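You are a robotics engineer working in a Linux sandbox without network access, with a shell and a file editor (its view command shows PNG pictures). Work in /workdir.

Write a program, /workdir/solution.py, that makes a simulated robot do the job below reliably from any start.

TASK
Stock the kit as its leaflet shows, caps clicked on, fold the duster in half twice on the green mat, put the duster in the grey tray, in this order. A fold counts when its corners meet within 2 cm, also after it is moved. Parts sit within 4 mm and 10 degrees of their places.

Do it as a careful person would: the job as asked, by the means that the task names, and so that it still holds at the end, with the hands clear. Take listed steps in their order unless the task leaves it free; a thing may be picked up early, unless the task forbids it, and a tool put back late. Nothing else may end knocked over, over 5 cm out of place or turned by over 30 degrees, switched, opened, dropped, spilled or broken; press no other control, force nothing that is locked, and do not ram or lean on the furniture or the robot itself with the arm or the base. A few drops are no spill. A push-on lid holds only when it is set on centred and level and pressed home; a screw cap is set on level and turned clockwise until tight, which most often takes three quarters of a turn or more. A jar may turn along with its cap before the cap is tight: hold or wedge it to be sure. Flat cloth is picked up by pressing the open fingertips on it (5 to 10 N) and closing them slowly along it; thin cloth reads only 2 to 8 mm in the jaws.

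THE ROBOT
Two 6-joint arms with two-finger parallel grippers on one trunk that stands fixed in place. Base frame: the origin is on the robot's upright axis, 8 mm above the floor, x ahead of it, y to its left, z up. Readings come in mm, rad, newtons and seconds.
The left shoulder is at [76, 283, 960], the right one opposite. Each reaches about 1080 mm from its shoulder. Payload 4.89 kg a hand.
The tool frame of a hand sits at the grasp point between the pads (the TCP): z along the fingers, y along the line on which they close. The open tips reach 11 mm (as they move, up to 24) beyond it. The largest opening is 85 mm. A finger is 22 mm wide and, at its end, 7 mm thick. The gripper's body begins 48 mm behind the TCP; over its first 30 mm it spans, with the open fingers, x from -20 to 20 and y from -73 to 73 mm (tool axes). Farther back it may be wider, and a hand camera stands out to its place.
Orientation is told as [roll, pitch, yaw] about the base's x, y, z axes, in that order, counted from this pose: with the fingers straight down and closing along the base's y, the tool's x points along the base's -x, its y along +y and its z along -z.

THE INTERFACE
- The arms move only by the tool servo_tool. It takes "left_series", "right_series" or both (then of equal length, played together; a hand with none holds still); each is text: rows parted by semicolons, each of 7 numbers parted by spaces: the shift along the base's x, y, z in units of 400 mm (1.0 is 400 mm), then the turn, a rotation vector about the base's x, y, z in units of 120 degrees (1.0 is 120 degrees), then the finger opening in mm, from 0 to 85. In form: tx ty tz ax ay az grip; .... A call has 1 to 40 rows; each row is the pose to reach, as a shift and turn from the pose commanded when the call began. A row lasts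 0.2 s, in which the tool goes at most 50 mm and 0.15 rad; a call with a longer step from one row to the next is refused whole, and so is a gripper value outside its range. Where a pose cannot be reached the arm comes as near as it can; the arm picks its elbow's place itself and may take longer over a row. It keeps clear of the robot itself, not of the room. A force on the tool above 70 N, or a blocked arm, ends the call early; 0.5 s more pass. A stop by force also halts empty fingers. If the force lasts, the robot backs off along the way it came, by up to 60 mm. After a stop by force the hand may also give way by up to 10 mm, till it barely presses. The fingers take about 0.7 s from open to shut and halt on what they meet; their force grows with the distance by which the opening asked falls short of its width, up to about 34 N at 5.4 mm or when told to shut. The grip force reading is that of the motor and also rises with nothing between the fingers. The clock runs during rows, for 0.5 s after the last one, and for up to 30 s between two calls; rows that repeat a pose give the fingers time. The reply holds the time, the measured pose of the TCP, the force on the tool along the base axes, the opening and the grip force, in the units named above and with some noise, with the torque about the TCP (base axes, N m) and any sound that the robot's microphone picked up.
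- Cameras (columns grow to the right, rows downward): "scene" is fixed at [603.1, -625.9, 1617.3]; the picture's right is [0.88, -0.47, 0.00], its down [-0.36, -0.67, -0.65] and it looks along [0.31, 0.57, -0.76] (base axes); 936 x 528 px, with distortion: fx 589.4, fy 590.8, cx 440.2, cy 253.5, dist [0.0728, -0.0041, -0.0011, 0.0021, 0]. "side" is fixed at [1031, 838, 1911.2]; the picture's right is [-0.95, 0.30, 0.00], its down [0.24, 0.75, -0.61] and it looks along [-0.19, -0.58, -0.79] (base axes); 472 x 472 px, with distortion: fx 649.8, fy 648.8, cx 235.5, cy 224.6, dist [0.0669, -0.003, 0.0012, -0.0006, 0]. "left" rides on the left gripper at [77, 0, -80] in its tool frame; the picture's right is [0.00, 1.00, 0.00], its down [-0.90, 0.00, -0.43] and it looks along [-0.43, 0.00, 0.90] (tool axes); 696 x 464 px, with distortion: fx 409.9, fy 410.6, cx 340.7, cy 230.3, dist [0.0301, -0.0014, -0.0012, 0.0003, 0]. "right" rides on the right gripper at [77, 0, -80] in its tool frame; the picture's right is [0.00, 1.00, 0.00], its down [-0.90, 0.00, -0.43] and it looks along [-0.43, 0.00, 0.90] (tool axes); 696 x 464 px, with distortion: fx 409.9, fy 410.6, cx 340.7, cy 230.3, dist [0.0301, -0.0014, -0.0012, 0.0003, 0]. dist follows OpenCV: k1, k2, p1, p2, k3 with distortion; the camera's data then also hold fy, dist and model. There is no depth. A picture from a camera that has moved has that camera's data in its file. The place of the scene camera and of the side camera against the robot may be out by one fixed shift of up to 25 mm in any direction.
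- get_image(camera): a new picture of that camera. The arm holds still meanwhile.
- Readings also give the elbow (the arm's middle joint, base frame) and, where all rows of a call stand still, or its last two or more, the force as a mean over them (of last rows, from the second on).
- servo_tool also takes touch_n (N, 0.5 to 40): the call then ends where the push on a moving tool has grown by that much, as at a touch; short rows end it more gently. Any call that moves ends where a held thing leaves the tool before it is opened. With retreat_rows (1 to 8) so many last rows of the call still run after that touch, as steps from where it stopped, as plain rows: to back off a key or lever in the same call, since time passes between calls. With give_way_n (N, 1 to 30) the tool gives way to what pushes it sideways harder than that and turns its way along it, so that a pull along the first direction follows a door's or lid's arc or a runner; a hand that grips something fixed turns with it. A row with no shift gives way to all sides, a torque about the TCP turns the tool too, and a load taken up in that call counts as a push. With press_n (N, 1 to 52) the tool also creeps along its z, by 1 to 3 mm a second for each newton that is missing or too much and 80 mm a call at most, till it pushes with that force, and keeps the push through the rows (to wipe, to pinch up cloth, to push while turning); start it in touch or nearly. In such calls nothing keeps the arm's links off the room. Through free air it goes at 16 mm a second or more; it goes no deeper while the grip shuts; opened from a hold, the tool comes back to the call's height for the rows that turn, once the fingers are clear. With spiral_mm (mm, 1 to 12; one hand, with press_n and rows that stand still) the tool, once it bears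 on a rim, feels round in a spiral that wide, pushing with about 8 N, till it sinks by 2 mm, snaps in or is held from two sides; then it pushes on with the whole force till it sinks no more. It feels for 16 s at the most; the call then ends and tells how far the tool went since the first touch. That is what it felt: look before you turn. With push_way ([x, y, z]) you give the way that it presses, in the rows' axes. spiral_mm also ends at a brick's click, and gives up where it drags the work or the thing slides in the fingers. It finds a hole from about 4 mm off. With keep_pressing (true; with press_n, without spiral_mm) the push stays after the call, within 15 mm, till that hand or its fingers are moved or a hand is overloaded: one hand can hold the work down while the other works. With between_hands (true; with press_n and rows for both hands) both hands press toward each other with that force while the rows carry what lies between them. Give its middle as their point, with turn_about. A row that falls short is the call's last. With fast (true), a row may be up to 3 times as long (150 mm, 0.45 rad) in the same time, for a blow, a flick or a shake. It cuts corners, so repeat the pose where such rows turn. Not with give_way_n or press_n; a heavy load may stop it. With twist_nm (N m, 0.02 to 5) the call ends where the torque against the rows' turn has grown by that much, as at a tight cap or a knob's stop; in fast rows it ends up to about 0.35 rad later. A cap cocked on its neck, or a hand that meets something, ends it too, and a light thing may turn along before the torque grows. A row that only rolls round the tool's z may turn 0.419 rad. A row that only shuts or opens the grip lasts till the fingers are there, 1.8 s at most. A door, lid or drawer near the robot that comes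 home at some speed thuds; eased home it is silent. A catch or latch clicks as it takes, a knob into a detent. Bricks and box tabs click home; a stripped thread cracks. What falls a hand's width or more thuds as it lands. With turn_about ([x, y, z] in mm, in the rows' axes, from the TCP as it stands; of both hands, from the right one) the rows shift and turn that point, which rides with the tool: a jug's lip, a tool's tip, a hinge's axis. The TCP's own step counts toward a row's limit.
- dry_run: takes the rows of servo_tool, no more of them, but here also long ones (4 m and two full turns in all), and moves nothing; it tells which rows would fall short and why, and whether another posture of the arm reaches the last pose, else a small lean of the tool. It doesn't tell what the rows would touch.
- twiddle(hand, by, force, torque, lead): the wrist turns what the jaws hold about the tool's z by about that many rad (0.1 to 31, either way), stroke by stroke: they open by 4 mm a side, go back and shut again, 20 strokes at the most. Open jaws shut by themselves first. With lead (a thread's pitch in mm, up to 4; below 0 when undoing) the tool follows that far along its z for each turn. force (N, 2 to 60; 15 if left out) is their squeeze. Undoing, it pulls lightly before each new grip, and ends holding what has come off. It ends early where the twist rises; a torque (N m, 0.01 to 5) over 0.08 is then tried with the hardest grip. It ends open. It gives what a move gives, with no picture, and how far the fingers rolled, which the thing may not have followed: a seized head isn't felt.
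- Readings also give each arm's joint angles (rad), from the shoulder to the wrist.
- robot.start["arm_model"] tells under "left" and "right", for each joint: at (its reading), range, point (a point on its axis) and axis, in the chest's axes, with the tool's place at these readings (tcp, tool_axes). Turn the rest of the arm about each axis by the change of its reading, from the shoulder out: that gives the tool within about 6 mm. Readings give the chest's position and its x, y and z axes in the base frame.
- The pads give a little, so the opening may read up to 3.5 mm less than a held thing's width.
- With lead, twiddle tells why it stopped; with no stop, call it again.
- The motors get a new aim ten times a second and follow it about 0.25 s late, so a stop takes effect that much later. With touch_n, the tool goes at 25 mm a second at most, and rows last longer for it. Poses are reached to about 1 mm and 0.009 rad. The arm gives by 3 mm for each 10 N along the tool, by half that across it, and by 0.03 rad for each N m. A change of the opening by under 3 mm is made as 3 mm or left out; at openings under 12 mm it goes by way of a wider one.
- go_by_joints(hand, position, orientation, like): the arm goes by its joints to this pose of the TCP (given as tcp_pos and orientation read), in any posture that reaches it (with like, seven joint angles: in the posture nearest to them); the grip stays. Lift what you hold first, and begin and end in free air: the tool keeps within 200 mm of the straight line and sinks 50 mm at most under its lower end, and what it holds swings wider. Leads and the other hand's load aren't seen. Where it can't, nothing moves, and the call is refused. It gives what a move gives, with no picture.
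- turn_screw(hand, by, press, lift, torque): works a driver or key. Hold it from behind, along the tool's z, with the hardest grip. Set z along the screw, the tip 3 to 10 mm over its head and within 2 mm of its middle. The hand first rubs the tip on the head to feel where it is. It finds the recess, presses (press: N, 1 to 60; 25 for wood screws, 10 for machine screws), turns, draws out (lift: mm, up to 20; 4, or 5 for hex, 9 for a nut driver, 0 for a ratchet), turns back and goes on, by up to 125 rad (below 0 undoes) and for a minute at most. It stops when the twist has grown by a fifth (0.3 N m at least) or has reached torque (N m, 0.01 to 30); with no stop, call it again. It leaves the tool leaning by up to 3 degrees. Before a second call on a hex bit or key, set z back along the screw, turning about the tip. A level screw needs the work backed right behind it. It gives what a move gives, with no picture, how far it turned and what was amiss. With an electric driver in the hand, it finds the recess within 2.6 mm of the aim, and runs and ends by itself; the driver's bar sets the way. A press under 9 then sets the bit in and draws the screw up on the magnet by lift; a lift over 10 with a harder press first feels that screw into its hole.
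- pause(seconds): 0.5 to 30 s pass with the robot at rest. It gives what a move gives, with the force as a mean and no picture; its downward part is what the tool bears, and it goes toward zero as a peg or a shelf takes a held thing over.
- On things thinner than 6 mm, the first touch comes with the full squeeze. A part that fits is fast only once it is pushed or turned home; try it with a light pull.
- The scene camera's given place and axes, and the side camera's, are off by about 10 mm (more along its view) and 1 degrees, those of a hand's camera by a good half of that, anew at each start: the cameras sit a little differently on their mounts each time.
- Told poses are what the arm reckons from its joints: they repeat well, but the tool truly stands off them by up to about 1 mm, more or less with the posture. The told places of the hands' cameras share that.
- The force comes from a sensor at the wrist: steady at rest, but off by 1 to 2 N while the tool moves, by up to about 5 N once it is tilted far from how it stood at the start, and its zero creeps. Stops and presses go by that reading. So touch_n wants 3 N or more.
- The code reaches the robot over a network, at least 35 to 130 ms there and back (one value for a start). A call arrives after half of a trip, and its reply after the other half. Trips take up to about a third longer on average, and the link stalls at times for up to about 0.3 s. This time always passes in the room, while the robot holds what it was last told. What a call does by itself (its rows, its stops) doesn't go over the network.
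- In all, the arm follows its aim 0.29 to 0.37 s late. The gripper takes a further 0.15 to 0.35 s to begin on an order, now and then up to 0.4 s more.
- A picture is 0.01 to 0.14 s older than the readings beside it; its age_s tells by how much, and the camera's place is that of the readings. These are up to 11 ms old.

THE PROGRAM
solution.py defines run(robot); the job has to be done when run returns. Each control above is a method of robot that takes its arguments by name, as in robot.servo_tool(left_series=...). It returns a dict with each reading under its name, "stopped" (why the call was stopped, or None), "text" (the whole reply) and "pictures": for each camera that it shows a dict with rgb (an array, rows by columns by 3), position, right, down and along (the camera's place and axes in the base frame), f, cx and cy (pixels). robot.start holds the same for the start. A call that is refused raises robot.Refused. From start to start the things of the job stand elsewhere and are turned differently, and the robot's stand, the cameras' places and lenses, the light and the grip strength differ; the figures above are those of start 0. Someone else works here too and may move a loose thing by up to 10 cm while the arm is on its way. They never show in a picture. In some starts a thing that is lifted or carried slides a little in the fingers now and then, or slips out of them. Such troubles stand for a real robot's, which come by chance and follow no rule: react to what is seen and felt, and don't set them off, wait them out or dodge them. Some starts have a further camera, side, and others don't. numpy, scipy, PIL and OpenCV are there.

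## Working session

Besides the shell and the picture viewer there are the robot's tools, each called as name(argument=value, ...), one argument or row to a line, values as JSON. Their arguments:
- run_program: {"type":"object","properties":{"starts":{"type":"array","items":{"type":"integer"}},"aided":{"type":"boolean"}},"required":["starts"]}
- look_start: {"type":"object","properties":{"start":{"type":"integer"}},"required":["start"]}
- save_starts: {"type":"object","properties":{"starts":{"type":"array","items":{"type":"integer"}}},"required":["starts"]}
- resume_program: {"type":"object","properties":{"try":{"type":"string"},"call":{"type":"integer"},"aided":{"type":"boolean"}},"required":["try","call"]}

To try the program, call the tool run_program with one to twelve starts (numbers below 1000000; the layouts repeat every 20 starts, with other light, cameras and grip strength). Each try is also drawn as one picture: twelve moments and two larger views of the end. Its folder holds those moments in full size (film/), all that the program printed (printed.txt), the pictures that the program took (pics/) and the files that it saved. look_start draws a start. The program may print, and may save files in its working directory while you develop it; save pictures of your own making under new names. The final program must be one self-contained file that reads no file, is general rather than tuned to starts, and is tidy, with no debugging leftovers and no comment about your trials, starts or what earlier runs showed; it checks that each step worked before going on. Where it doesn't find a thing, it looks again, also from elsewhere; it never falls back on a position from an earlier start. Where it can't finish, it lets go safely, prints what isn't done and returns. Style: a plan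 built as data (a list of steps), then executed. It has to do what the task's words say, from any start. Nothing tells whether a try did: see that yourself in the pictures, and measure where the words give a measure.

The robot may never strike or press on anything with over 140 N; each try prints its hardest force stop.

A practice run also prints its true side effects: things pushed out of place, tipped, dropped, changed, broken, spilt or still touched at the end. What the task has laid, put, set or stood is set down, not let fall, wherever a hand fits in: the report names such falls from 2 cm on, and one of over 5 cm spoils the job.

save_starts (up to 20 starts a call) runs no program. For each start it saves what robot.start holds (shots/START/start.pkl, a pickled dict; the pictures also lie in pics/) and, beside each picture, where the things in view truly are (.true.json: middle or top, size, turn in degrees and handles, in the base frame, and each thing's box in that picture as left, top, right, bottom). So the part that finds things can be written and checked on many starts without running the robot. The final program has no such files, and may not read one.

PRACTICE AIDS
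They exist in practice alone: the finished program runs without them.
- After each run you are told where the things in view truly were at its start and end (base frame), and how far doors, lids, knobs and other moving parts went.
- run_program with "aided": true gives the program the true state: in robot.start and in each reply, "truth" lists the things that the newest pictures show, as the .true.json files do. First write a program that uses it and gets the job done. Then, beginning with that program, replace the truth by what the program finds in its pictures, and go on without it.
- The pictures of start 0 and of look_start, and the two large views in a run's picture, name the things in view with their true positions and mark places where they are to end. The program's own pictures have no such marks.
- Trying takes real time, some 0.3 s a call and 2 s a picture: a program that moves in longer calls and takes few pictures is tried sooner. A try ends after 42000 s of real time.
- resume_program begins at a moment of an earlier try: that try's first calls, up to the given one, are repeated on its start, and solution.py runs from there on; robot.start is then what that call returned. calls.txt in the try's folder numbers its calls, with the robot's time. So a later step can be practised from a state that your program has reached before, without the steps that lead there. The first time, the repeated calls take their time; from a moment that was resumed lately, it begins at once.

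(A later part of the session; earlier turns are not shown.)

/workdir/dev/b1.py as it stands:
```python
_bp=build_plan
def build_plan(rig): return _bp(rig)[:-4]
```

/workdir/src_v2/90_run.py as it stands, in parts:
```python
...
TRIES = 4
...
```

View /tmp/m.png

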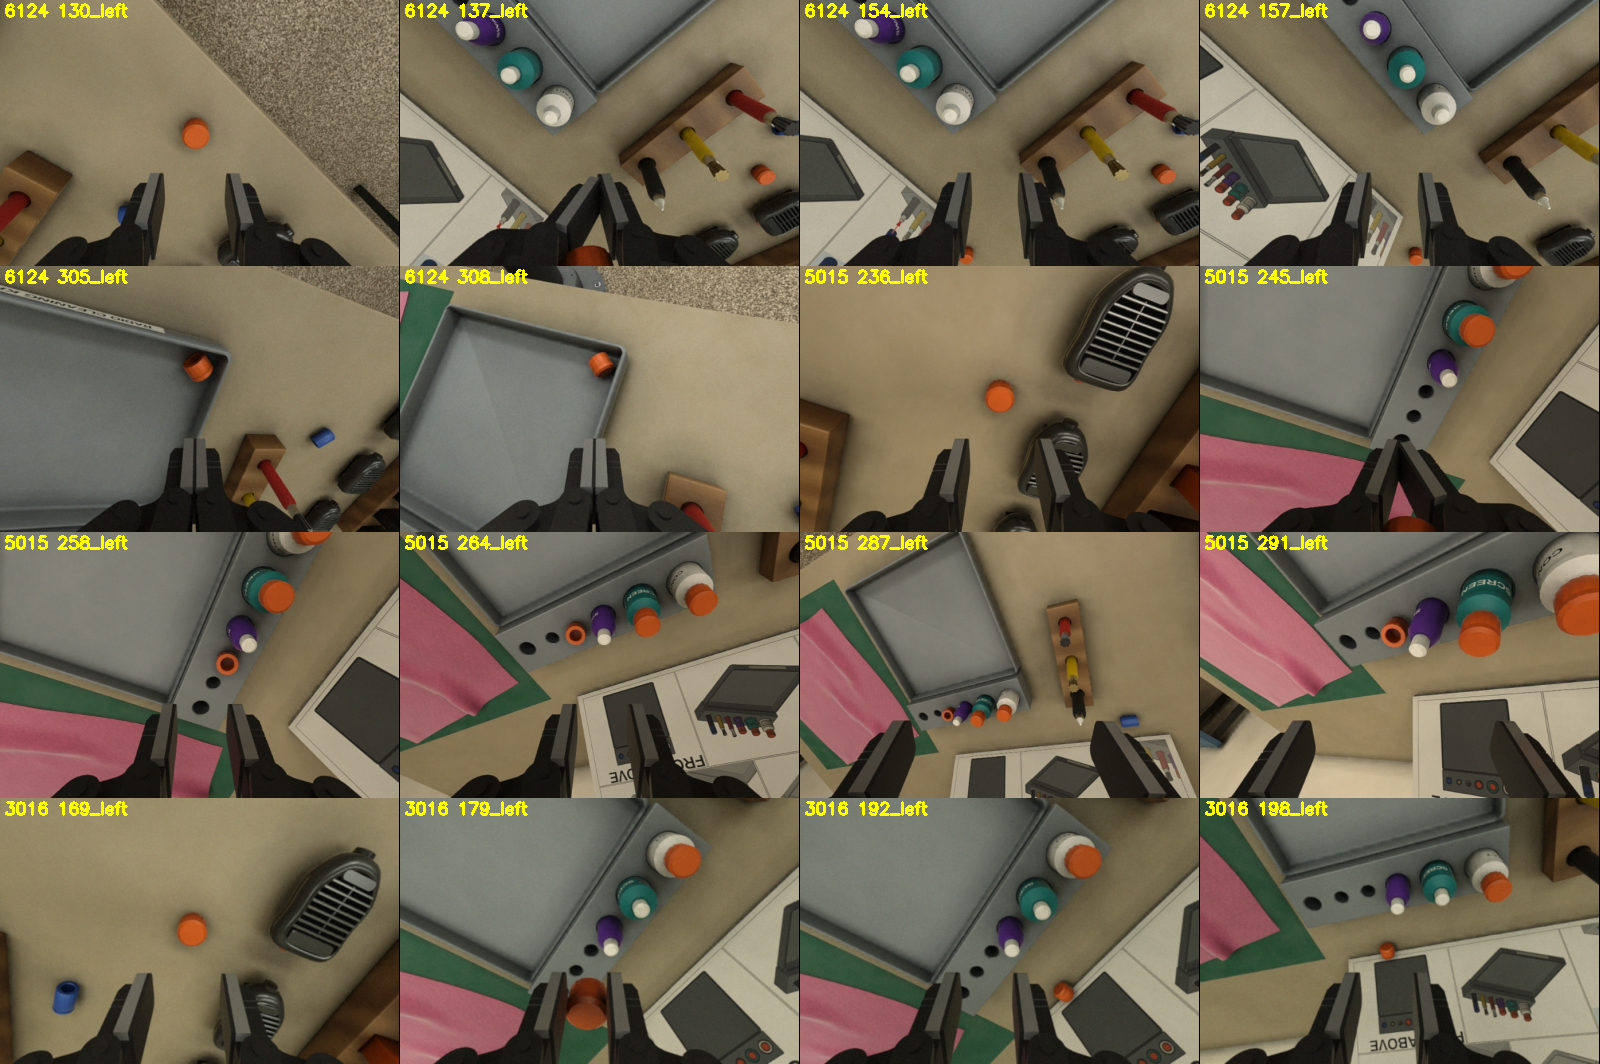

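```bash
cd /workdir/dev; cat > cp.py <<'E'
LEAFLET=LEAFLET[:6]; TRIES=3
E
./b.sh c_common.py full.py b1.py cp.py; nproc; sed -n '/^class Shot/,/^def match_outline/p' ../src/20_vision.py; sed -n '96,133p' ../src/40_parts.py
```

```text
1833 solution.py
2
class Shot:
    """A picture with its camera, corrected for the mount's error and the colour cast."""

    def __init__(self, picture, trim=np.zeros(6), gain=1.0):
        axes = np.column_stack([picture["right"], picture["down"], picture["along"]])
        told = Pose(np.array(picture["position"], float), Rotation.from_matrix(axes).as_matrix())
        self.pose = told.nudged(trim)
        self.rgb = (picture["rgb"] * gain / 255).astype(np.float32)
        self.focus = np.array([picture["f"], picture.get("fy", picture["f"])])
        self.centre = np.array([picture["cx"], picture["cy"]])
        self.lens = picture.get("dist", [0] * 5)
        self.hidden = np.zeros(self.rgb.shape[:2], bool)
        self.masks = {}

    def pixels(self, local):
        """Where points given in the camera's own frame appear."""
        flat = np.clip(local[..., :2] / np.maximum(local[..., 2:], 1e-3), -2, 2)
        x, y = flat[..., 0], flat[..., 1]
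        k1, k2, p1, p2, k3 = self.lens
        r = x * x + y * y
        bulge = 1 + r * (k1 + r * (k2 + r * k3)) + 2 * (p1 * y + p2 * x)
        return np.stack([x * bulge + p2 * r, y * bulge + p1 * r], -1) * self.focus + self.centre

    def project(self, points):
        return self.pixels(self.pose.inverse(points))

    def at(self, image, points):
        return sample(image, self.project(points))

    def mask(self, colour):
        """1 where the picture has that colour, 0 where it has not, NaN where it is hidden."""
        if colour not in self.masks:
            mask = self.darkness() if colour == "dark" else self.coloured(COLOURS[colour])
            self.masks[colour] = np.where(self.hidden, np.nan, mask)
        return self.masks[colour]

    def darkness(self):
        """High where the picture is much darker than its surroundings."""
        grey = cv2.GaussianBlur(self.rgb.mean(2), (0, 0), 1) + 0.01
        return np.clip(1.6 * (1 - grey / cv2.dilate(grey, np.ones((21, 21)))), 0, 1)

    def coloured(self, boxes):
        hsv = cv2.cvtColor(cv2.GaussianBlur(self.rgb, (0, 0), 0.8), cv2.COLOR_RGB2HSV)
        hsv[..., 0] = (hsv[..., 0] + 50) % 360 - 50
        mask = np.any([cv2.inRange(hsv, *np.array(box, float).T) for box in boxes], 0)
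        return cv2.GaussianBlur(mask.astype(np.float32), (0, 0), 0.8)

    def cover(self, points):
        """The pixels that a convex body covers, and a narrow border."""
        hull = cv2.convexHull(self.project(points).round().astype(np.int32))
        covered = cv2.fillConvexPoly(np.zeros(self.hidden.shape, np.uint8), hull, 1)
        return cv2.polylines(covered, [hull], True, 1, 3) > 0


def match_outline(rgb, mask, corners, reach):


def body_images(shots, part):
    """Each picture with the mask of a part's body, less what its own head may cover."""
    head = part.pose(lathe([(part.kind.body[-1][0], 5), *part.kind.head]))
    return [(shot.rgb, np.where(shot.cover(head) & bool(part.kind.head), np.nan,
                                shot.mask(part.kind.colour))) for shot in shots]


def refine(shots, part, sunk, spread, reaches=(8, 4, 2)):
    """The part moved onto its outline in the pictures, and the fit, 1 for one whole outline."""
    solids, images = [part.pose.inverse(part.body(sunk))], body_images(shots, part)
    if part.kind.head is NECK:
        solids.append(lathe(NECK))
        images += [(shot.rgb, shot.mask("white")) for shot in shots]

    def pose_at(numbers):
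        return part.pose.turned(numbers[3:] / 1000, part.middle) + numbers[:3]

    def model(numbers):
        return [shot.project(pose_at(numbers)(solid)) for solid in solids for shot in shots]

    numbers, seen = fit_outlines(model, images, spread, reaches)
    return Part(part.kind, pose_at(numbers)), norm(seen[:len(shots)])


STANDING = np.array([5, 5, 1e-3, 1e-3, 1e-3, 1e-3])
HELD = np.array([3, 3, 0.3, 60, 60, 1e-3])
LYING = np.array([5, 5, 0.3, 20, 20, 200])


def sharpen(shots, part):
    """Refines the pose of a loose part."""
    if abs(part.pose.axis[2]) > 0.95:
        return refine(shots, part, part.kind.sunk, STANDING)
    return refine(shots, part, 0, LYING)
```

run_program(
  starts=[5015,6124,3016],
  aided=true,
)

```text
start 5015: the program ran to its end; ended at 296 s after 207 calls; force stops 0; side effects: none; picture: runs/091_start5015/film.png
truly, at the start (base frame, mm): contact cleaner bottle middle [490.0, 381.0, 770.0], turned -4.0 degrees; screen cleaner bottle middle [425.0, 295.0, 770.0], turned -52.0 degrees; swab tube middle [569.0, 342.0, 770.0], turned 67.0 degrees; soft brush middle [637.0, 391.0, 788.0], turned -89.0 degrees; brass brush middle [697.0, 393.0, 788.0], turned -89.0 degrees; contact pen middle [757.0, 394.0, 785.0], turned -89.0 degrees; bottle cap middle [474.0, 474.0, 739.0], turned 113.0 degrees; bottle cap middle [541.0, 519.0, 739.0], turned 151.0 degrees; bottle cap middle [615.0, 524.0, 739.0], turned -122.0 degrees; pen cap middle [829.0, 468.0, 739.0], turned -83.0 degrees; duster middle [737.0, -159.0, 732.0], its own corners [[529.0, -56.0, 732.0], [625.0, -369.0, 731.0], [942.0, -257.0, 732.0], [850.0, 30.0, 731.0]], 96% lying open; green mat top [726.0, -176.0, 731.0], turned -82.0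 degrees; grey tray top [610.0, 171.0, 734.0], turned -82.0 degrees; small microphone middle [462.0, 569.0, 745.0], turned -85.0 degrees; small microphone middle [573.0, 585.0, 745.0], turned -80.0 degrees; spare battery pack middle [430.0, 686.0, 773.0], turned -82.0 degrees
truly, at the end (base frame, mm): contact cleaner bottle middle [745.0, 286.0, 778.0], turned -15.0 degrees; screen cleaner bottle middle [752.0, 239.0, 778.0], turned -111.0 degrees; swab tube middle [757.0, 199.0, 778.0], turned -17.0 degrees; soft brush middle [637.0, 391.0, 788.0], turned -89.0 degrees; brass brush middle [697.0, 393.0, 788.0], turned -89.0 degrees; contact pen middle [757.0, 394.0, 785.0], turned -89.0 degrees; bottle cap middle [752.0, 239.0, 815.0], turned 41.0 degrees; bottle cap middle [757.0, 199.0, 815.0], turned 66.0 degrees; bottle cap middle [745.0, 286.0, 815.0], turned 180.0 degrees; pen cap middle [829.0, 468.0, 739.0], turned -83.0 degrees; duster middle [737.0, -159.0, 732.0], its own corners [[529.0, -56.0, 732.0], [625.0, -369.0, 731.0], [942.0, -257.0, 732.0], [850.0, 30.0, 731.0]], 96% lying open; green mat top [726.0, -176.0, 731.0], turned -82.0 degrees; grey tray top [610.0, 171.0, 734.0], turned -82.0 degrees; small microphone middle [462.0, 569.0, 745.0], turned -85.0 degrees; spare battery pack middle [430.0, 686.0, 773.0], turned -82.0 degrees; spare battery pack middle [481.0, 693.0, 773.0], turned -82.0 degrees

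start 6124: the program ran to its end; ended at 391 s after 235 calls; force stops 0; side effects: none; picture: runs/091_start6124/film.png
truly, at the start (base frame, mm): contact cleaner bottle middle [959.0, 324.0, 767.0], turned -121.0 degrees; screen cleaner bottle middle [609.0, 290.0, 767.0], turned 22.0 degrees; swab tube middle [709.0, 342.0, 767.0], turned -177.0 degrees; soft brush middle [809.0, 297.0, 785.0], turned -117.0 degrees; brass brush middle [863.0, 270.0, 785.0], turned -117.0 degrees; contact pen middle [916.0, 243.0, 782.0], turned -117.0 degrees; bottle cap middle [891.0, 402.0, 736.0], turned 32.0 degrees; bottle cap middle [1132.0, 198.0, 736.0], turned 37.0 degrees; bottle cap middle [726.0, 431.0, 736.0], turned -23.0 degrees; pen cap middle [824.0, 389.0, 736.0], turned -76.0 degrees; duster middle [567.0, -215.0, 729.0], its own corners [[462.0, -7.0, 729.0], [352.0, -315.0, 728.0], [672.0, -416.0, 728.0], [771.0, -132.0, 728.0]], 96% lying open; green mat top [557.0, -221.0, 727.0], turned -122.0 degrees; grey tray top [691.0, 119.0, 731.0], turned -122.0 degrees; cleaning kit middle [719.0, 102.0, 747.0], turned -122.0 degrees
truly, at the end (base frame, mm): contact cleaner bottle middle [868.0, 120.0, 775.0], turned -133.0 degrees; screen cleaner bottle middle [844.0, 80.0, 775.0], turned 58.0 degrees; swab tube middle [822.0, 45.0, 775.0], turned -128.0 degrees; soft brush middle [809.0, 297.0, 785.0], turned -117.0 degrees; brass brush middle [863.0, 270.0, 785.0], turned -117.0 degrees; contact pen middle [916.0, 243.0, 782.0], turned -117.0 degrees; bottle cap middle [844.0, 80.0, 812.0], turned 50.0 degrees; bottle cap middle [822.0, 45.0, 812.0], turned 76.0 degrees; bottle cap middle [868.0, 120.0, 812.0], turned -17.0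 degrees; pen cap middle [824.0, 389.0, 736.0], turned -76.0 degrees; duster middle [567.0, -215.0, 729.0], its own corners [[462.0, -7.0, 729.0], [352.0, -315.0, 728.0], [672.0, -416.0, 728.0], [771.0, -132.0, 728.0]], 96% lying open; green mat top [557.0, -221.0, 727.0], turned -122.0 degrees; grey tray top [691.0, 119.0, 731.0], turned -122.0 degrees

start 3016: the program ran to its end; ended at 420 s after 284 calls; force stops 0; side effects: none; picture: runs/091_start3016/film.png
truly, at the start (base frame, mm): contact cleaner bottle middle [683.0, 311.0, 769.0], turned -150.0 degrees; screen cleaner bottle middle [835.0, 400.0, 769.0], turned 3.0 degrees; swab tube middle [979.0, 285.0, 769.0], turned 10.0 degrees; soft brush middle [781.0, 259.0, 787.0], turned -94.0 degrees; brass brush middle [840.0, 255.0, 787.0], turned -94.0 degrees; contact pen middle [900.0, 251.0, 784.0], turned -94.0 degrees; bottle cap middle [718.0, 427.0, 738.0], turned -1.0 degrees; bottle cap middle [713.0, 383.0, 738.0], turned 153.0 degrees; bottle cap middle [619.0, 307.0, 738.0], turned -80.0 degrees; pen cap middle [809.0, 332.0, 738.0], turned -10.0 degrees; duster middle [706.0, -277.0, 731.0], its own corners [[535.0, -119.0, 731.0], [540.0, -446.0, 730.0], [875.0, -428.0, 730.0], [868.0, -127.0, 730.0]], 97% lying open; green mat top [707.0, -277.0, 729.0], turned -99.0 degrees; grey tray top [700.0, 89.0, 733.0], turned -99.0 degrees; small microphone middle [677.0, 513.0, 744.0], turned -102.0 degrees; small microphone middle [788.0, 496.0, 744.0], turned -97.0 degrees; spare battery pack middle [681.0, 634.0, 772.0], turned -99.0 degrees
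truly, at the end (base frame, mm): contact cleaner bottle middle [863.0, 158.0, 777.0], turned -163.0 degrees; screen cleaner bottle middle [856.0, 112.0, 777.0], turned -83.0 degrees; swab tube middle [849.0, 72.0, 777.0], turned -86.0 degrees; soft brush middle [781.0, 259.0, 787.0], turned -94.0 degrees; brass brush middle [840.0, 255.0, 787.0], turned -94.0 degrees; contact pen middle [900.0, 251.0, 784.0], turned -94.0 degrees; bottle cap middle [863.0, 158.0, 814.0], turned -114.0 degrees; bottle cap middle [777.0, 183.0, 744.0], turned -29.0 degrees; bottle cap middle [856.0, 112.0, 814.0], turned -145.0 degrees; pen cap middle [809.0, 332.0, 738.0], turned -10.0 degrees; duster middle [706.0, -277.0, 731.0], its own corners [[535.0, -119.0, 731.0], [540.0, -446.0, 730.0], [875.0, -428.0, 730.0], [868.0, -127.0, 730.0]], 97% lying open; green mat top [707.0, -277.0, 729.0], turned -99.0 degrees; grey tray top [700.0, 89.0, 733.0], turned -99.0 degrees; spare battery pack middle [681.0, 634.0, 772.0], turned -99.0 degrees; small microphone middle [677.0, 513.0, 744.0], turned -102.0 degrees; spare battery pack middle [733.0, 626.0, 772.0], turned -99.0 degrees
```

```bash
cd /workdir; for d in runs/091_*; do echo $d; grep "SETBACK\|FAIL\|done\|take.*cap" $d/log.txt | cut -c1-90; grep -o "track [0-9]* .*held.*" $d/log.txt | sed -E 's/track ([0-9]+).*held/\1/' | tail -n +4; done
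```

```text
runs/091_start3016
 take 107 bottle cap price 0.8 lean 0.0 0.0 [-0.8  0.7 -0.7] tilt 0/0 21.8 31.4
 take 143 bottle cap price 0.5 lean 0.0 0.0 [ 0.4 -0.2 -0.8] tilt 0/0 21.8 32.1
SETBACK 166 the bottle cap is not in its place
 take 200 bottle cap price 0.5 lean 0.0 0.0 [ 0.2 -0.2 -0.8] tilt 0/0 21.8 31.9
SETBACK 220 there is no way to grasp the bottle cap
SETBACK 245 there is no way to grasp the bottle cap
SETBACK 279 the bottle cap is not where it was
note 283 Not done: fit the bottle cap at socket 3.
110 [-0.6 -0.5 -0.4] tilt 0/0
146 [  0.2   0.3 -47.7] tilt 18/0 yaw 97.0/169
203 [-0.1  0.3 -0.7] tilt 0/0
runs/091_start5015
 take 116 bottle cap price 0.3 lean 0.0 0.0 [0.2 0.4 0.3] tilt 0/0 21.6 26.5
 take 150 bottle cap price 0.4 lean 0.0 0.0 [ 0.1 -0.3  0.7] tilt 0/0 22.1 30.0
 take 182 bottle cap price 0.5 lean 0.0 0.0 [0.8 0.2 0.3] tilt 0/0 21.6 26.2
note 206 The job is done.
119 [ 0.1 -0.3  0.7] tilt 1/0
153 [-0.   0.5  0.7] tilt 1/1
185 [ 0.2 -0.2 -0.1] tilt 1/1
runs/091_start6124
 take 114 bottle cap price 0.3 lean 0.0 0.0 [1.  0.2 0.9] tilt 0/0 21.6 29.7
 take 147 bottle cap price 0.4 lean 0.0 0.0 [0.4 0.2 0.4] tilt 0/0 21.6 25.9
 take 211 bottle cap price 8.4 lean 0.7 0.7 [ 0.6 -0.1  1.2] tilt 0/0 22.0 29.5
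note 234 The job is done.
117 [0.6 0.3 0.8] tilt 1/1
150 [-0.2  0.6  0.5] tilt 0/0
214 [0.3 0.6 0.6] tilt 0/0
```

```bash
cd /workdir; ls; ls src dev; wc -l src/*; cat src/60_bench*
```

```text
__pycache__
dev
pics
runs
shots
solution.py
src
src_v2
start0
v
dev:
arms.py
b.sh
b1.py
c.sh
c1.py
c2.py
c3.py
c4.py
c5.py
c6.py
c7.py
c_common.py
calls.py
clean_v1.py
clean_v2.py
clean_v3.py
cp.py
crop.py
cs.py
e1.py
e2.py
e3.py
e4.py
ed.py
ev1.py
ev2.py
ev3.py
ev5.py
full.py
gap.py
gat.py
geo.py
grab.py
last.sh
lib0.py
mm.py
mont.py
pics.py
replay.py
rk.py
s1.py
s2.py
s3.py
s4.py
s5.py
s6.py
show.sh
slips.py
st.py
state.py
t1.py
t10.py
t11.py
t12.py
t13.py
t14.py
t15.py
t16.py
t17.py
t18.py
t19.py
t2.py
t20.py
t21.py
t22.py
t23.py
t24.py
t25.py
t26.py
t27.py
t28.py
t29.py
t3.py
t30.py
t31.py
t32.py
t33.py
t34.py
t35.py
t4.py
t5.py
t6.py
t7.py
t8.py
t9.py
tail_common.py
tb.py
ten.py
tl.py
tr.py
truth.py
undef.py
var.py
variants.py
x.py
zoom.py

src:
00_head.py
10_arm.py
20_vision.py
30_kit.py
40_parts.py
50_plan.py
60_bench.py
70_cloth.py
90_run.py
   97 src/00_head.py
  183 src/10_arm.py
  136 src/20_vision.py
  103 src/30_kit.py
  161 src/40_parts.py
  212 src/50_plan.py
  354 src/60_bench.py
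  430 src/70_cloth.py
   54 src/90_run.py
 1730 total
# ---------------------------------------------------------------------------------- stocking

STOCK = {WHITE: 1, TEAL: 1, TUBE: 1, SOFT: 1, BRASS: 1, PEN: 1, CAP: 3, PEN_CAP: 1}
CAP_SEAT = {CAP: 68, PEN_CAP: 78}
SURVEY_VIEWS = [(200, 100, 0.35, -0.5), (200, 330, 0.35, 0.5), (20, 330, 0.35, 1.0),
                (-150, 300, 0.25, 0.6), (-150, 100, 0.3, -0.6), (20, 120, 0.35, -0.8)]
FURTHER_VIEWS = [(-100, -150, 0.4, -0.5), (180, -150, 0.5, 0.0)]
# How the kit may have moved since the last look: along its x and y, and turned (mrad).
CLOSE_SHIFTS = lattice(np.arange(-15, 16, 1.5), np.arange(-15, 16, 1.5), [-3, 3])
NEAR_SHIFTS = lattice(np.arange(-15, 16, 1.5), np.arange(-15, 16, 1.5), np.arange(-45, 46, 15))
FAR_SHIFTS = lattice(np.arange(-120, 121, 4), np.arange(-120, 121, 4), np.arange(-400, 401, 50))
REGRASP_PRICE = 4
FAIR_FIT = 0.33
FAR_OUT, RAKE_SLANT, RAKE_STROKE = 1050, 0.45, 120


def bore_shade(shot, cap):
    """How bright the middle of a cap's foot is against its rim; NaN where that is not in view."""
    middle, rim = cap.pose(lathe([(0, 1), (0, 3)])), cap.pose(lathe([(0, cap.kind.radius - 2)]))
    facing = unit(cap.pose.p - shot.pose.p) @ cap.pose.axis
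    if facing > 0.3 and shot.at(shot.mask(cap.kind.colour), rim).mean() > 0.7:
        brightness = shot.rgb.max(2)
        return np.median(shot.at(brightness, middle)) / np.median(shot.at(brightness, rim))
    return np.nan


def head_contrast(shot, part):
    """How much the place of a lying part's head stands out from what is beside it."""
    spine = part.pose(Z * np.linspace(part.kind.body[-1][0] + 3, part.kind.length - 3, 8)[:, None])
    beside = 11 * unit(np.cross(part.pose.axis, part.middle - shot.pose.p))
    left, middle, right = (shot.at(shot.rgb, spine + side * beside) for side in (-1, 0, 1))
    return np.nansum(np.minimum(norm(middle - left, axis=1), norm(middle - right, axis=1)))


class Bench:
    """The kit and its parts as last seen, and the left hand's work on them."""

    def __init__(self, rig):
        self.rig = rig
        self.kit = self.clutter = self.held = self.taken_at = None
        self.loose, self.stacks = [], [[] for _ in SOCKET_Y]

    def locate(self):
        """Finds the kit and calibrates both hands' cameras on its empty sockets."""
        self.rig.park("right")
        kit = search_kit(self.rig)
        self.rig.park("left")
        calibrate(self.rig, "right", kit)
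        self.rig.park("right")
        self.kit = calibrate(self.rig, "left", kit)
        self.clutter = Relief(self.kit)

    def seat(self, kind, index):
        foot = [ROW[0], SOCKET_Y[index], SOCKET_FLOOR + CAP_SEAT.get(kind, 0)]
        return Part(kind, Pose(self.kit(foot), self.kit.R))

    def fitted(self, but=None):
        return [self.seat(kind, index) for index, stack in enumerate(self.stacks) if index != but
                for kind in stack]

    def room(self, but_part=None, but_socket=None):
        parts = [part for part in self.loose if part is not but_part] + self.fitted(but_socket)
        return Room(self.kit, parts, self.clutter)

    def lift_needed(self, room, pose):
        local = hand_points(self.rig.opening["left"])
        local = np.vstack([local, self.held.solid()]) if self.held else local
        return room.lift_needed(arm_points("left", pose, local))

    def travel(self, goal):
        """Rises as far as the way calls for, crosses over and comes down to the goal."""
        now, room = self.rig.pose("left"), self.room()
        level = max(pose.p[2] + self.lift_needed(room, pose)
                    for pose in trace({"left": [now, goal]}, 15)["left"])
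        above = [pose + Z * (level - pose.p[2]) for pose in (now, goal) if level > pose.p[2] + 1]
        self.rig.go("left", *(in_range("left", pose) for pose in above), goal, step=35)

    def look_from(self, pose):
        self.travel(in_range("left", pose + Z * max(self.lift_needed(self.room(), pose), 0)))
        shot = self.rig.look("left")
        if self.held:
            shot.hidden |= shot.cover(self.rig.pose("left")(self.held.solid()))
        return shot

    def look_at(self, target, distance, tilt, side=0.0):
        return self.look_from(self.rig.view_pose("left", target, distance, tilt, side, side))

    def survey(self):
        """Finds the loose parts and what else stands about; looks farther if some are missing."""
        self.rig.opening["left"] = OPEN
        wanted, shots = Counter(STOCK) - Counter(part.kind for part in self.fitted()), []
        for views, rightmost in ((SURVEY_VIEWS, -150), (FURTHER_VIEWS, -290)):
            shots += [self.look_at(self.kit([x, y, 20]), 380, *view) for x, y, *view in views]
            for shot, part in product(shots, self.fitted()):
                shot.hidden |= shot.cover(part.solid())
            area = self.kit(lattice(np.arange(-220, 400, 2), np.arange(rightmost, 470, 2), [0]))
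            self.loose = [part for kind, count in wanted.items()
                          for part in spot_parts(shots, self.kit, kind, count, area)]
            self.clutter = clutter_relief(shots, self.kit, self.loose)
            if len(self.loose) == wanted.total():
                break

    def track_kit(self, shot, shifts, index=None):
        """Follows the kit by what its sockets show, one above all; gives how well each fits."""
        row = self.kit + self.kit.R @ ROW
        tops = [self.seat(stack[-1], slot) if stack else Part(SOCKETS[slot], row + row.R @ Y * y)
                for slot, (stack, y) in enumerate(zip(self.stacks, SOCKET_Y))]
        depths = [max(row.p[2] - top.pose.p[2], 0) for top in tops]
        bodies = [row.inverse(top.body(sunk)) for top, sunk in zip(tops, depths)]
        spins, scores = turn(Z * shifts[:, 2:] / 1000), 0
        for top, sunk in zip(tops, depths):
            feet = row(spins @ row.inverse(top.pose.p) + shifts * LEVEL)
            scores += likeness([shot], top.kind, feet, Z, sunk)

        def row_at(numbers):
            return row.nudged(np.r_[numbers * LEVEL, numbers * Z])

        rough = shifts[scores.argmax()]
        images = [body_images([shot], Part(top.kind, row_at(rough) @ row.inverse @ top.pose))[0]
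                  for top in tops]
        numbers, seen = fit_outlines(
            lambda numbers: [shot.project(row_at(numbers)(body)) for body in bodies], images,
            np.ptp(shifts, 0) / 4, (6, 3, 2), rough, [1 + 2 * (slot == index) for slot in range(6)])
        if (np.median(seen) if index is None else seen[index]) > FAIR_FIT:
            self.kit = row_at(numbers) @ row.inverse @ self.kit
        return seen

    def check_socket(self, index, axes):
        """Tells whether a socket looks as it should from close by, the tool having those axes."""
        top = self.kit(ROW + Y * SOCKET_Y[index] + Z * 35 * bool(self.stacks[index]))
        poses = [Pose(top - axes @ [10, aside, 115], axes) for aside in (-40, 40)]
        return any(self.track_kit(self.look_from(pose), CLOSE_SHIFTS, index)[index] > FAIR_FIT
                   for pose in sorted(poses, key=lambda pose: wrist("left", pose)[1]))

    def review(self):
        """Finds the kit afresh, also where it was moved; gives how well each socket fits."""
        for distance, shifts in ((270, NEAR_SHIFTS), (380, FAR_SHIFTS)):
            seen = self.track_kit(self.look_at(self.kit(ROW), distance, 0.5), shifts)
            if np.median(seen) > FAIR_FIT:
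                return seen
        raise Setback("the kit is not to be seen")

    def orient(self, part):
        """The part, with its foot at the end where a close look shows it."""
        if part.kind.head and part.upright:
            return part
        if part.kind.head:
            shot = self.look_at(part.middle, 230, 0.2)
            ends = [sharpen([shot], end)[0] for end in (part, part.reversed())]
            return max(ends, key=lambda end: head_contrast(shot, end))
        outward = turn(-Z * bearing(part.middle - SHOULDER["left"]))
        ends = sorted([part, part.reversed()], key=lambda end: (Z - X) @ outward @ end.pose.axis)
        for tilt, end in product((0.25, 0.45) if part.upright else (0.7, 0.45), ends):
            side = 0 if part.upright else bearing(outward @ end.pose.axis)
            shot = self.look_at(end.pose.p, 200, tilt, side)
            end = sharpen([shot], end)[0]
            if np.isfinite(shade := bore_shade(shot, end)):
                return end if shade < 0.73 else sharpen([shot], end.reversed())[0]
        raise Setback(f"the {part.kind.name} is not where it was")

    def holding(self):
        return self.held and -4 < self.rig.width("left") - 2 * self.held.kind.radius < 2.5

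    def take(self, part, grasp):
        """Looks once more from close by, closes on the part and checks that it is in the jaws."""
        rig, name = self.rig, part.kind.name
        if not grasp.hold:
            raise Setback(f"there is no way to grasp the {name}")
        rig.opening["left"] = grasp.opening
        self.travel(grasp.take + -75 * grasp.take.axis)
        seen, fit = sharpen([rig.look("left")], part)
        if fit < FAIR_FIT:
            raise Setback(f"the {name} is not where it was")
        take = seen.pose @ part.pose.inverse @ grasp.take
        if not rig.follow({"left": [take + -60 * take.axis, take]}, touch_n=6):
            rig.settle("left", 0 * Z, take.p)
        elif norm(rig.pose("left").p - take.p) > 3:
            raise Setback(f"the hand met something on its way to the {name}")
        rig.grip("left", 2 * part.kind.radius - 7)
        self.taken_at = rig.pose("left")
        self.held = Part(part.kind, self.taken_at.inverse @ take @ grasp.hold)
        self.held.pose += -Y * self.held.middle
        if not self.holding():
            raise Setback(f"the {name} is not in the jaws")
        self.loose.remove(part)
        rig.go("left", self.taken_at + Z * 25, step=10)

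    def check_hold(self, axes):
        """Sees how the part sits in the fingers; gives the tool's axes that have it upright."""
        shot, hand = self.rig.look("left"), self.rig.pose("left")
        part = Part(self.held.kind, hand @ self.held.pose)
        part, fit = refine([shot], part, 0, HELD, (12, 6, 3, 2))
        if fit > FAIR_FIT:
            self.held.pose = hand.inverse @ part.pose
        return turn(swing(axes @ self.held.pose.axis, Z)) @ axes

    def lower(self, axes, foot, depth):
        """Lines the held part up depth above its place and lets it down till it touches."""
        rig, point = self.rig, self.held.pose.p
        entry = Pose(foot - axes @ point + Z * (depth + 5), axes)
        self.travel(entry + Z * 18)
        if not rig.follow({"left": [entry]}, touch_n=4):
            rig.settle("left", point, entry(point))
            if not rig.shift("left", -Z * (depth + 12), touch_n=4):
                raise Setback(f"the {self.held.kind.name} found nothing to rest on")
        if not self.holding():
            raise Setback(f"the {self.held.kind.name} has slipped out")

    def height_over(self, place):
        return self.rig.pose("left")(self.held.pose.p)[2] - place[2]

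    def release(self):
        self.rig.relax("left")
        self.rig.grip("left", max(2 * self.held.kind.radius, self.rig.width("left")) + LEAVE_PLAY)
        self.held = None
        self.rig.shift("left", -55 * self.rig.pose("left").axis, step=20)

    def route(self, part, index):
        """The grasp for a part, and where to lay it in the tray if it is better taken twice."""
        room, goal = self.room(part), (self.seat(part.kind, index).pose, self.room(part, index))
        grasp, stage = plan_grasp(room, part, *goal), None
        best = grasp.price - REGRASP_PRICE
        for axis in toward(np.arange(8) * np.pi / 4) if best > 8 and not part.upright else []:
            foot = self.kit([-30, 0, TRAY_FLOOR + part.kind.radius]) - axis * part.kind.length / 2
            laid = Part(part.kind, Pose(foot, turn(swing(Z, axis))))
            first = plan_grasp(room, part, laid.pose, room)
            if (price := first.price + plan_grasp(room, laid, *goal).price) < best:
                best, grasp, stage = price, first, laid
        return grasp, stage

    def rake_in(self, part):
        """Draws a part that is out of reach nearer with a brush's handle; puts the brush back."""
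        brushes = [other for other in self.loose if other.kind.body == HANDLE and other.upright]
        outward, ways = bearing(part.middle - SHOULDER["left"]), []
        for brush, side in product(brushes, (-1, 1)):
            along, draw = toward(outward + side * (RAKE_SLANT + np.array([0, np.pi / 2])))
            behind = np.min((part.solid() - part.middle) @ draw) - brush.kind.radius - 5
            foot = part.middle * LEVEL + 9 * along + behind * draw + Z * (self.kit.p[2] + 9.5)
            room, stroke = self.room(brush), RAKE_STROKE * draw
            start = Pose(foot, turn(swing(Z, Z / 2 - along)))
            grasp = plan_grasp(room, brush, start, Lane(room, stroke))
            if grasp.hold:
                price = grasp.price + room.lift_needed(part.solid() + stroke)
                ways.append((price, brush, grasp, stroke))
        if not ways:
            raise Setback(f"the {part.kind.name} is out of reach")
        _, brush, grasp, stroke = min(ways, key=lambda way: way[0])
        self.take(brush, grasp)
        self.travel(grasp.leave)
        self.rig.shift("left", stroke, step=4, touch_n=6)
        self.let_go()
        self.survey()

    def fetch(self, kind, index):
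        """Takes a part so that it can go to its seat; gives the tool's axes there."""
        for _ in range(3):
            if kind not in (part.kind for part in self.loose):
                self.survey()
            number = next((n for n, part in enumerate(self.loose) if part.kind is kind), None)
            if number is None:
                raise Setback(f"no {kind.name} is to be seen")
            part = self.loose[number] = self.orient(self.loose[number])
            grasp, stage = self.route(part, index)
            if not grasp.hold and norm(part.middle - SHOULDER["left"]) > FAR_OUT:
                self.rake_in(part)
                continue
            self.take(part, grasp)
            if not stage:
                return grasp.leave.R
            self.lower(grasp.leave.R, stage.pose.p, 2)
            self.release()
            self.loose.insert(0, stage)
        raise Setback(f"the {kind.name} cannot be fetched")

    def insert(self, kind, index, depth, snug):
        """Brings a part to its seat, which is that deep, and works it down to within snug of it."""
        rig, axes = self.rig, self.fetch(kind, index)
        for _ in range(3):
            if not self.check_socket(index, axes):
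                self.review()
                continue
            foot = self.seat(kind, index).pose.p
            rig.clicked = False
            self.lower(axes, foot, depth)
            if self.height_over(foot) > 4:
                rig.shift("left", -Z * (depth + 6), step=4, touch_n=10)
            for spiral in (7, 9):
                if self.height_over(foot) > snug and not rig.clicked:
                    rig.press("left", 8, spiral_mm=spiral)
            if self.height_over(foot) <= snug or rig.clicked:
                self.release()
                self.stacks[index].append(kind)
                return self.confirm(index, axes)
            if abs(depth - self.height_over(foot)) < 8:
                self.held.pose += self.held.pose.axis * (depth - 1 - self.height_over(foot))
            rig.shift("left", 25 * Z)
            axes = self.check_hold(axes) if kind.head else axes
        raise Setback(f"the {kind.name} does not go into its place")

    def confirm(self, index, axes):
        """Makes sure that the part last put in a socket is there."""
        if not self.check_socket(index, axes) and self.review()[index] < FAIR_FIT:
            raise Setback(f"the {self.stacks[index].pop().name} is not in its place")

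    def press_home(self, index):
        """Presses on a cap with the shut fingertips, harder each time, till it clicks."""
        rig, cap = self.rig, self.seat(self.stacks[index][-1], index)
        above = cap.pose(Z * (cap.kind.length + 15))
        axes = turn(Z * bearing(above - SHOULDER["left"])) @ DOWN
        axes = within_reach("left", Pose(above + Z * tip_reach(0), axes), above).R
        tip = axes @ [np.clip(-100 * axes[2, 0], -6.5, 6.5), 0, tip_reach(0) - 4.5] - 4.5 * Z
        rig.opening["left"] = 0
        self.travel(Pose(above - tip, axes))
        rig.settle("left", tip @ axes, above)
        for force in (24, 40):
            if not rig.clicked:
                rest = (rig.pose("left").p + tip - above)[2] + 35
                rig.shift("left", -Z * rest, step=3, touch_n=force)
        if not rig.clicked:
            rig.press("left", 50)
        rig.shift("left", 30 * Z, step=8)
        self.confirm(index, axes)

    def stand(self, kind, index):
        """Stands a part in its socket."""
        if kind not in self.stacks[index]:
            self.insert(kind, index, ROW[2] - SOCKET_FLOOR, 14)

    def cap(self, kind, index):
        """Sets a cap on the part in a socket and clicks it on."""
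        if kind not in self.stacks[index]:
            self.insert(kind, index, self.stacks[index][0].length - CAP_SEAT[kind], 6.5)
        for _ in range(2):
            if not self.rig.clicked:
                self.press_home(index)
        if not self.rig.clicked:
            raise Setback(f"the {kind.name} has not clicked")

    def let_go(self):
        """Puts back what the hand still holds and draws the hand clear."""
        if self.holding():
            with suppress(Setback):
                self.lower(self.taken_at.R, self.taken_at(self.held.pose.p), self.held.kind.sunk)
        if self.held:
            self.release()
        else:
            self.rig.shift("left", -40 * self.rig.pose("left").axis)

    def recover(self):
        if self.kit:
            self.review()
            self.survey()
```

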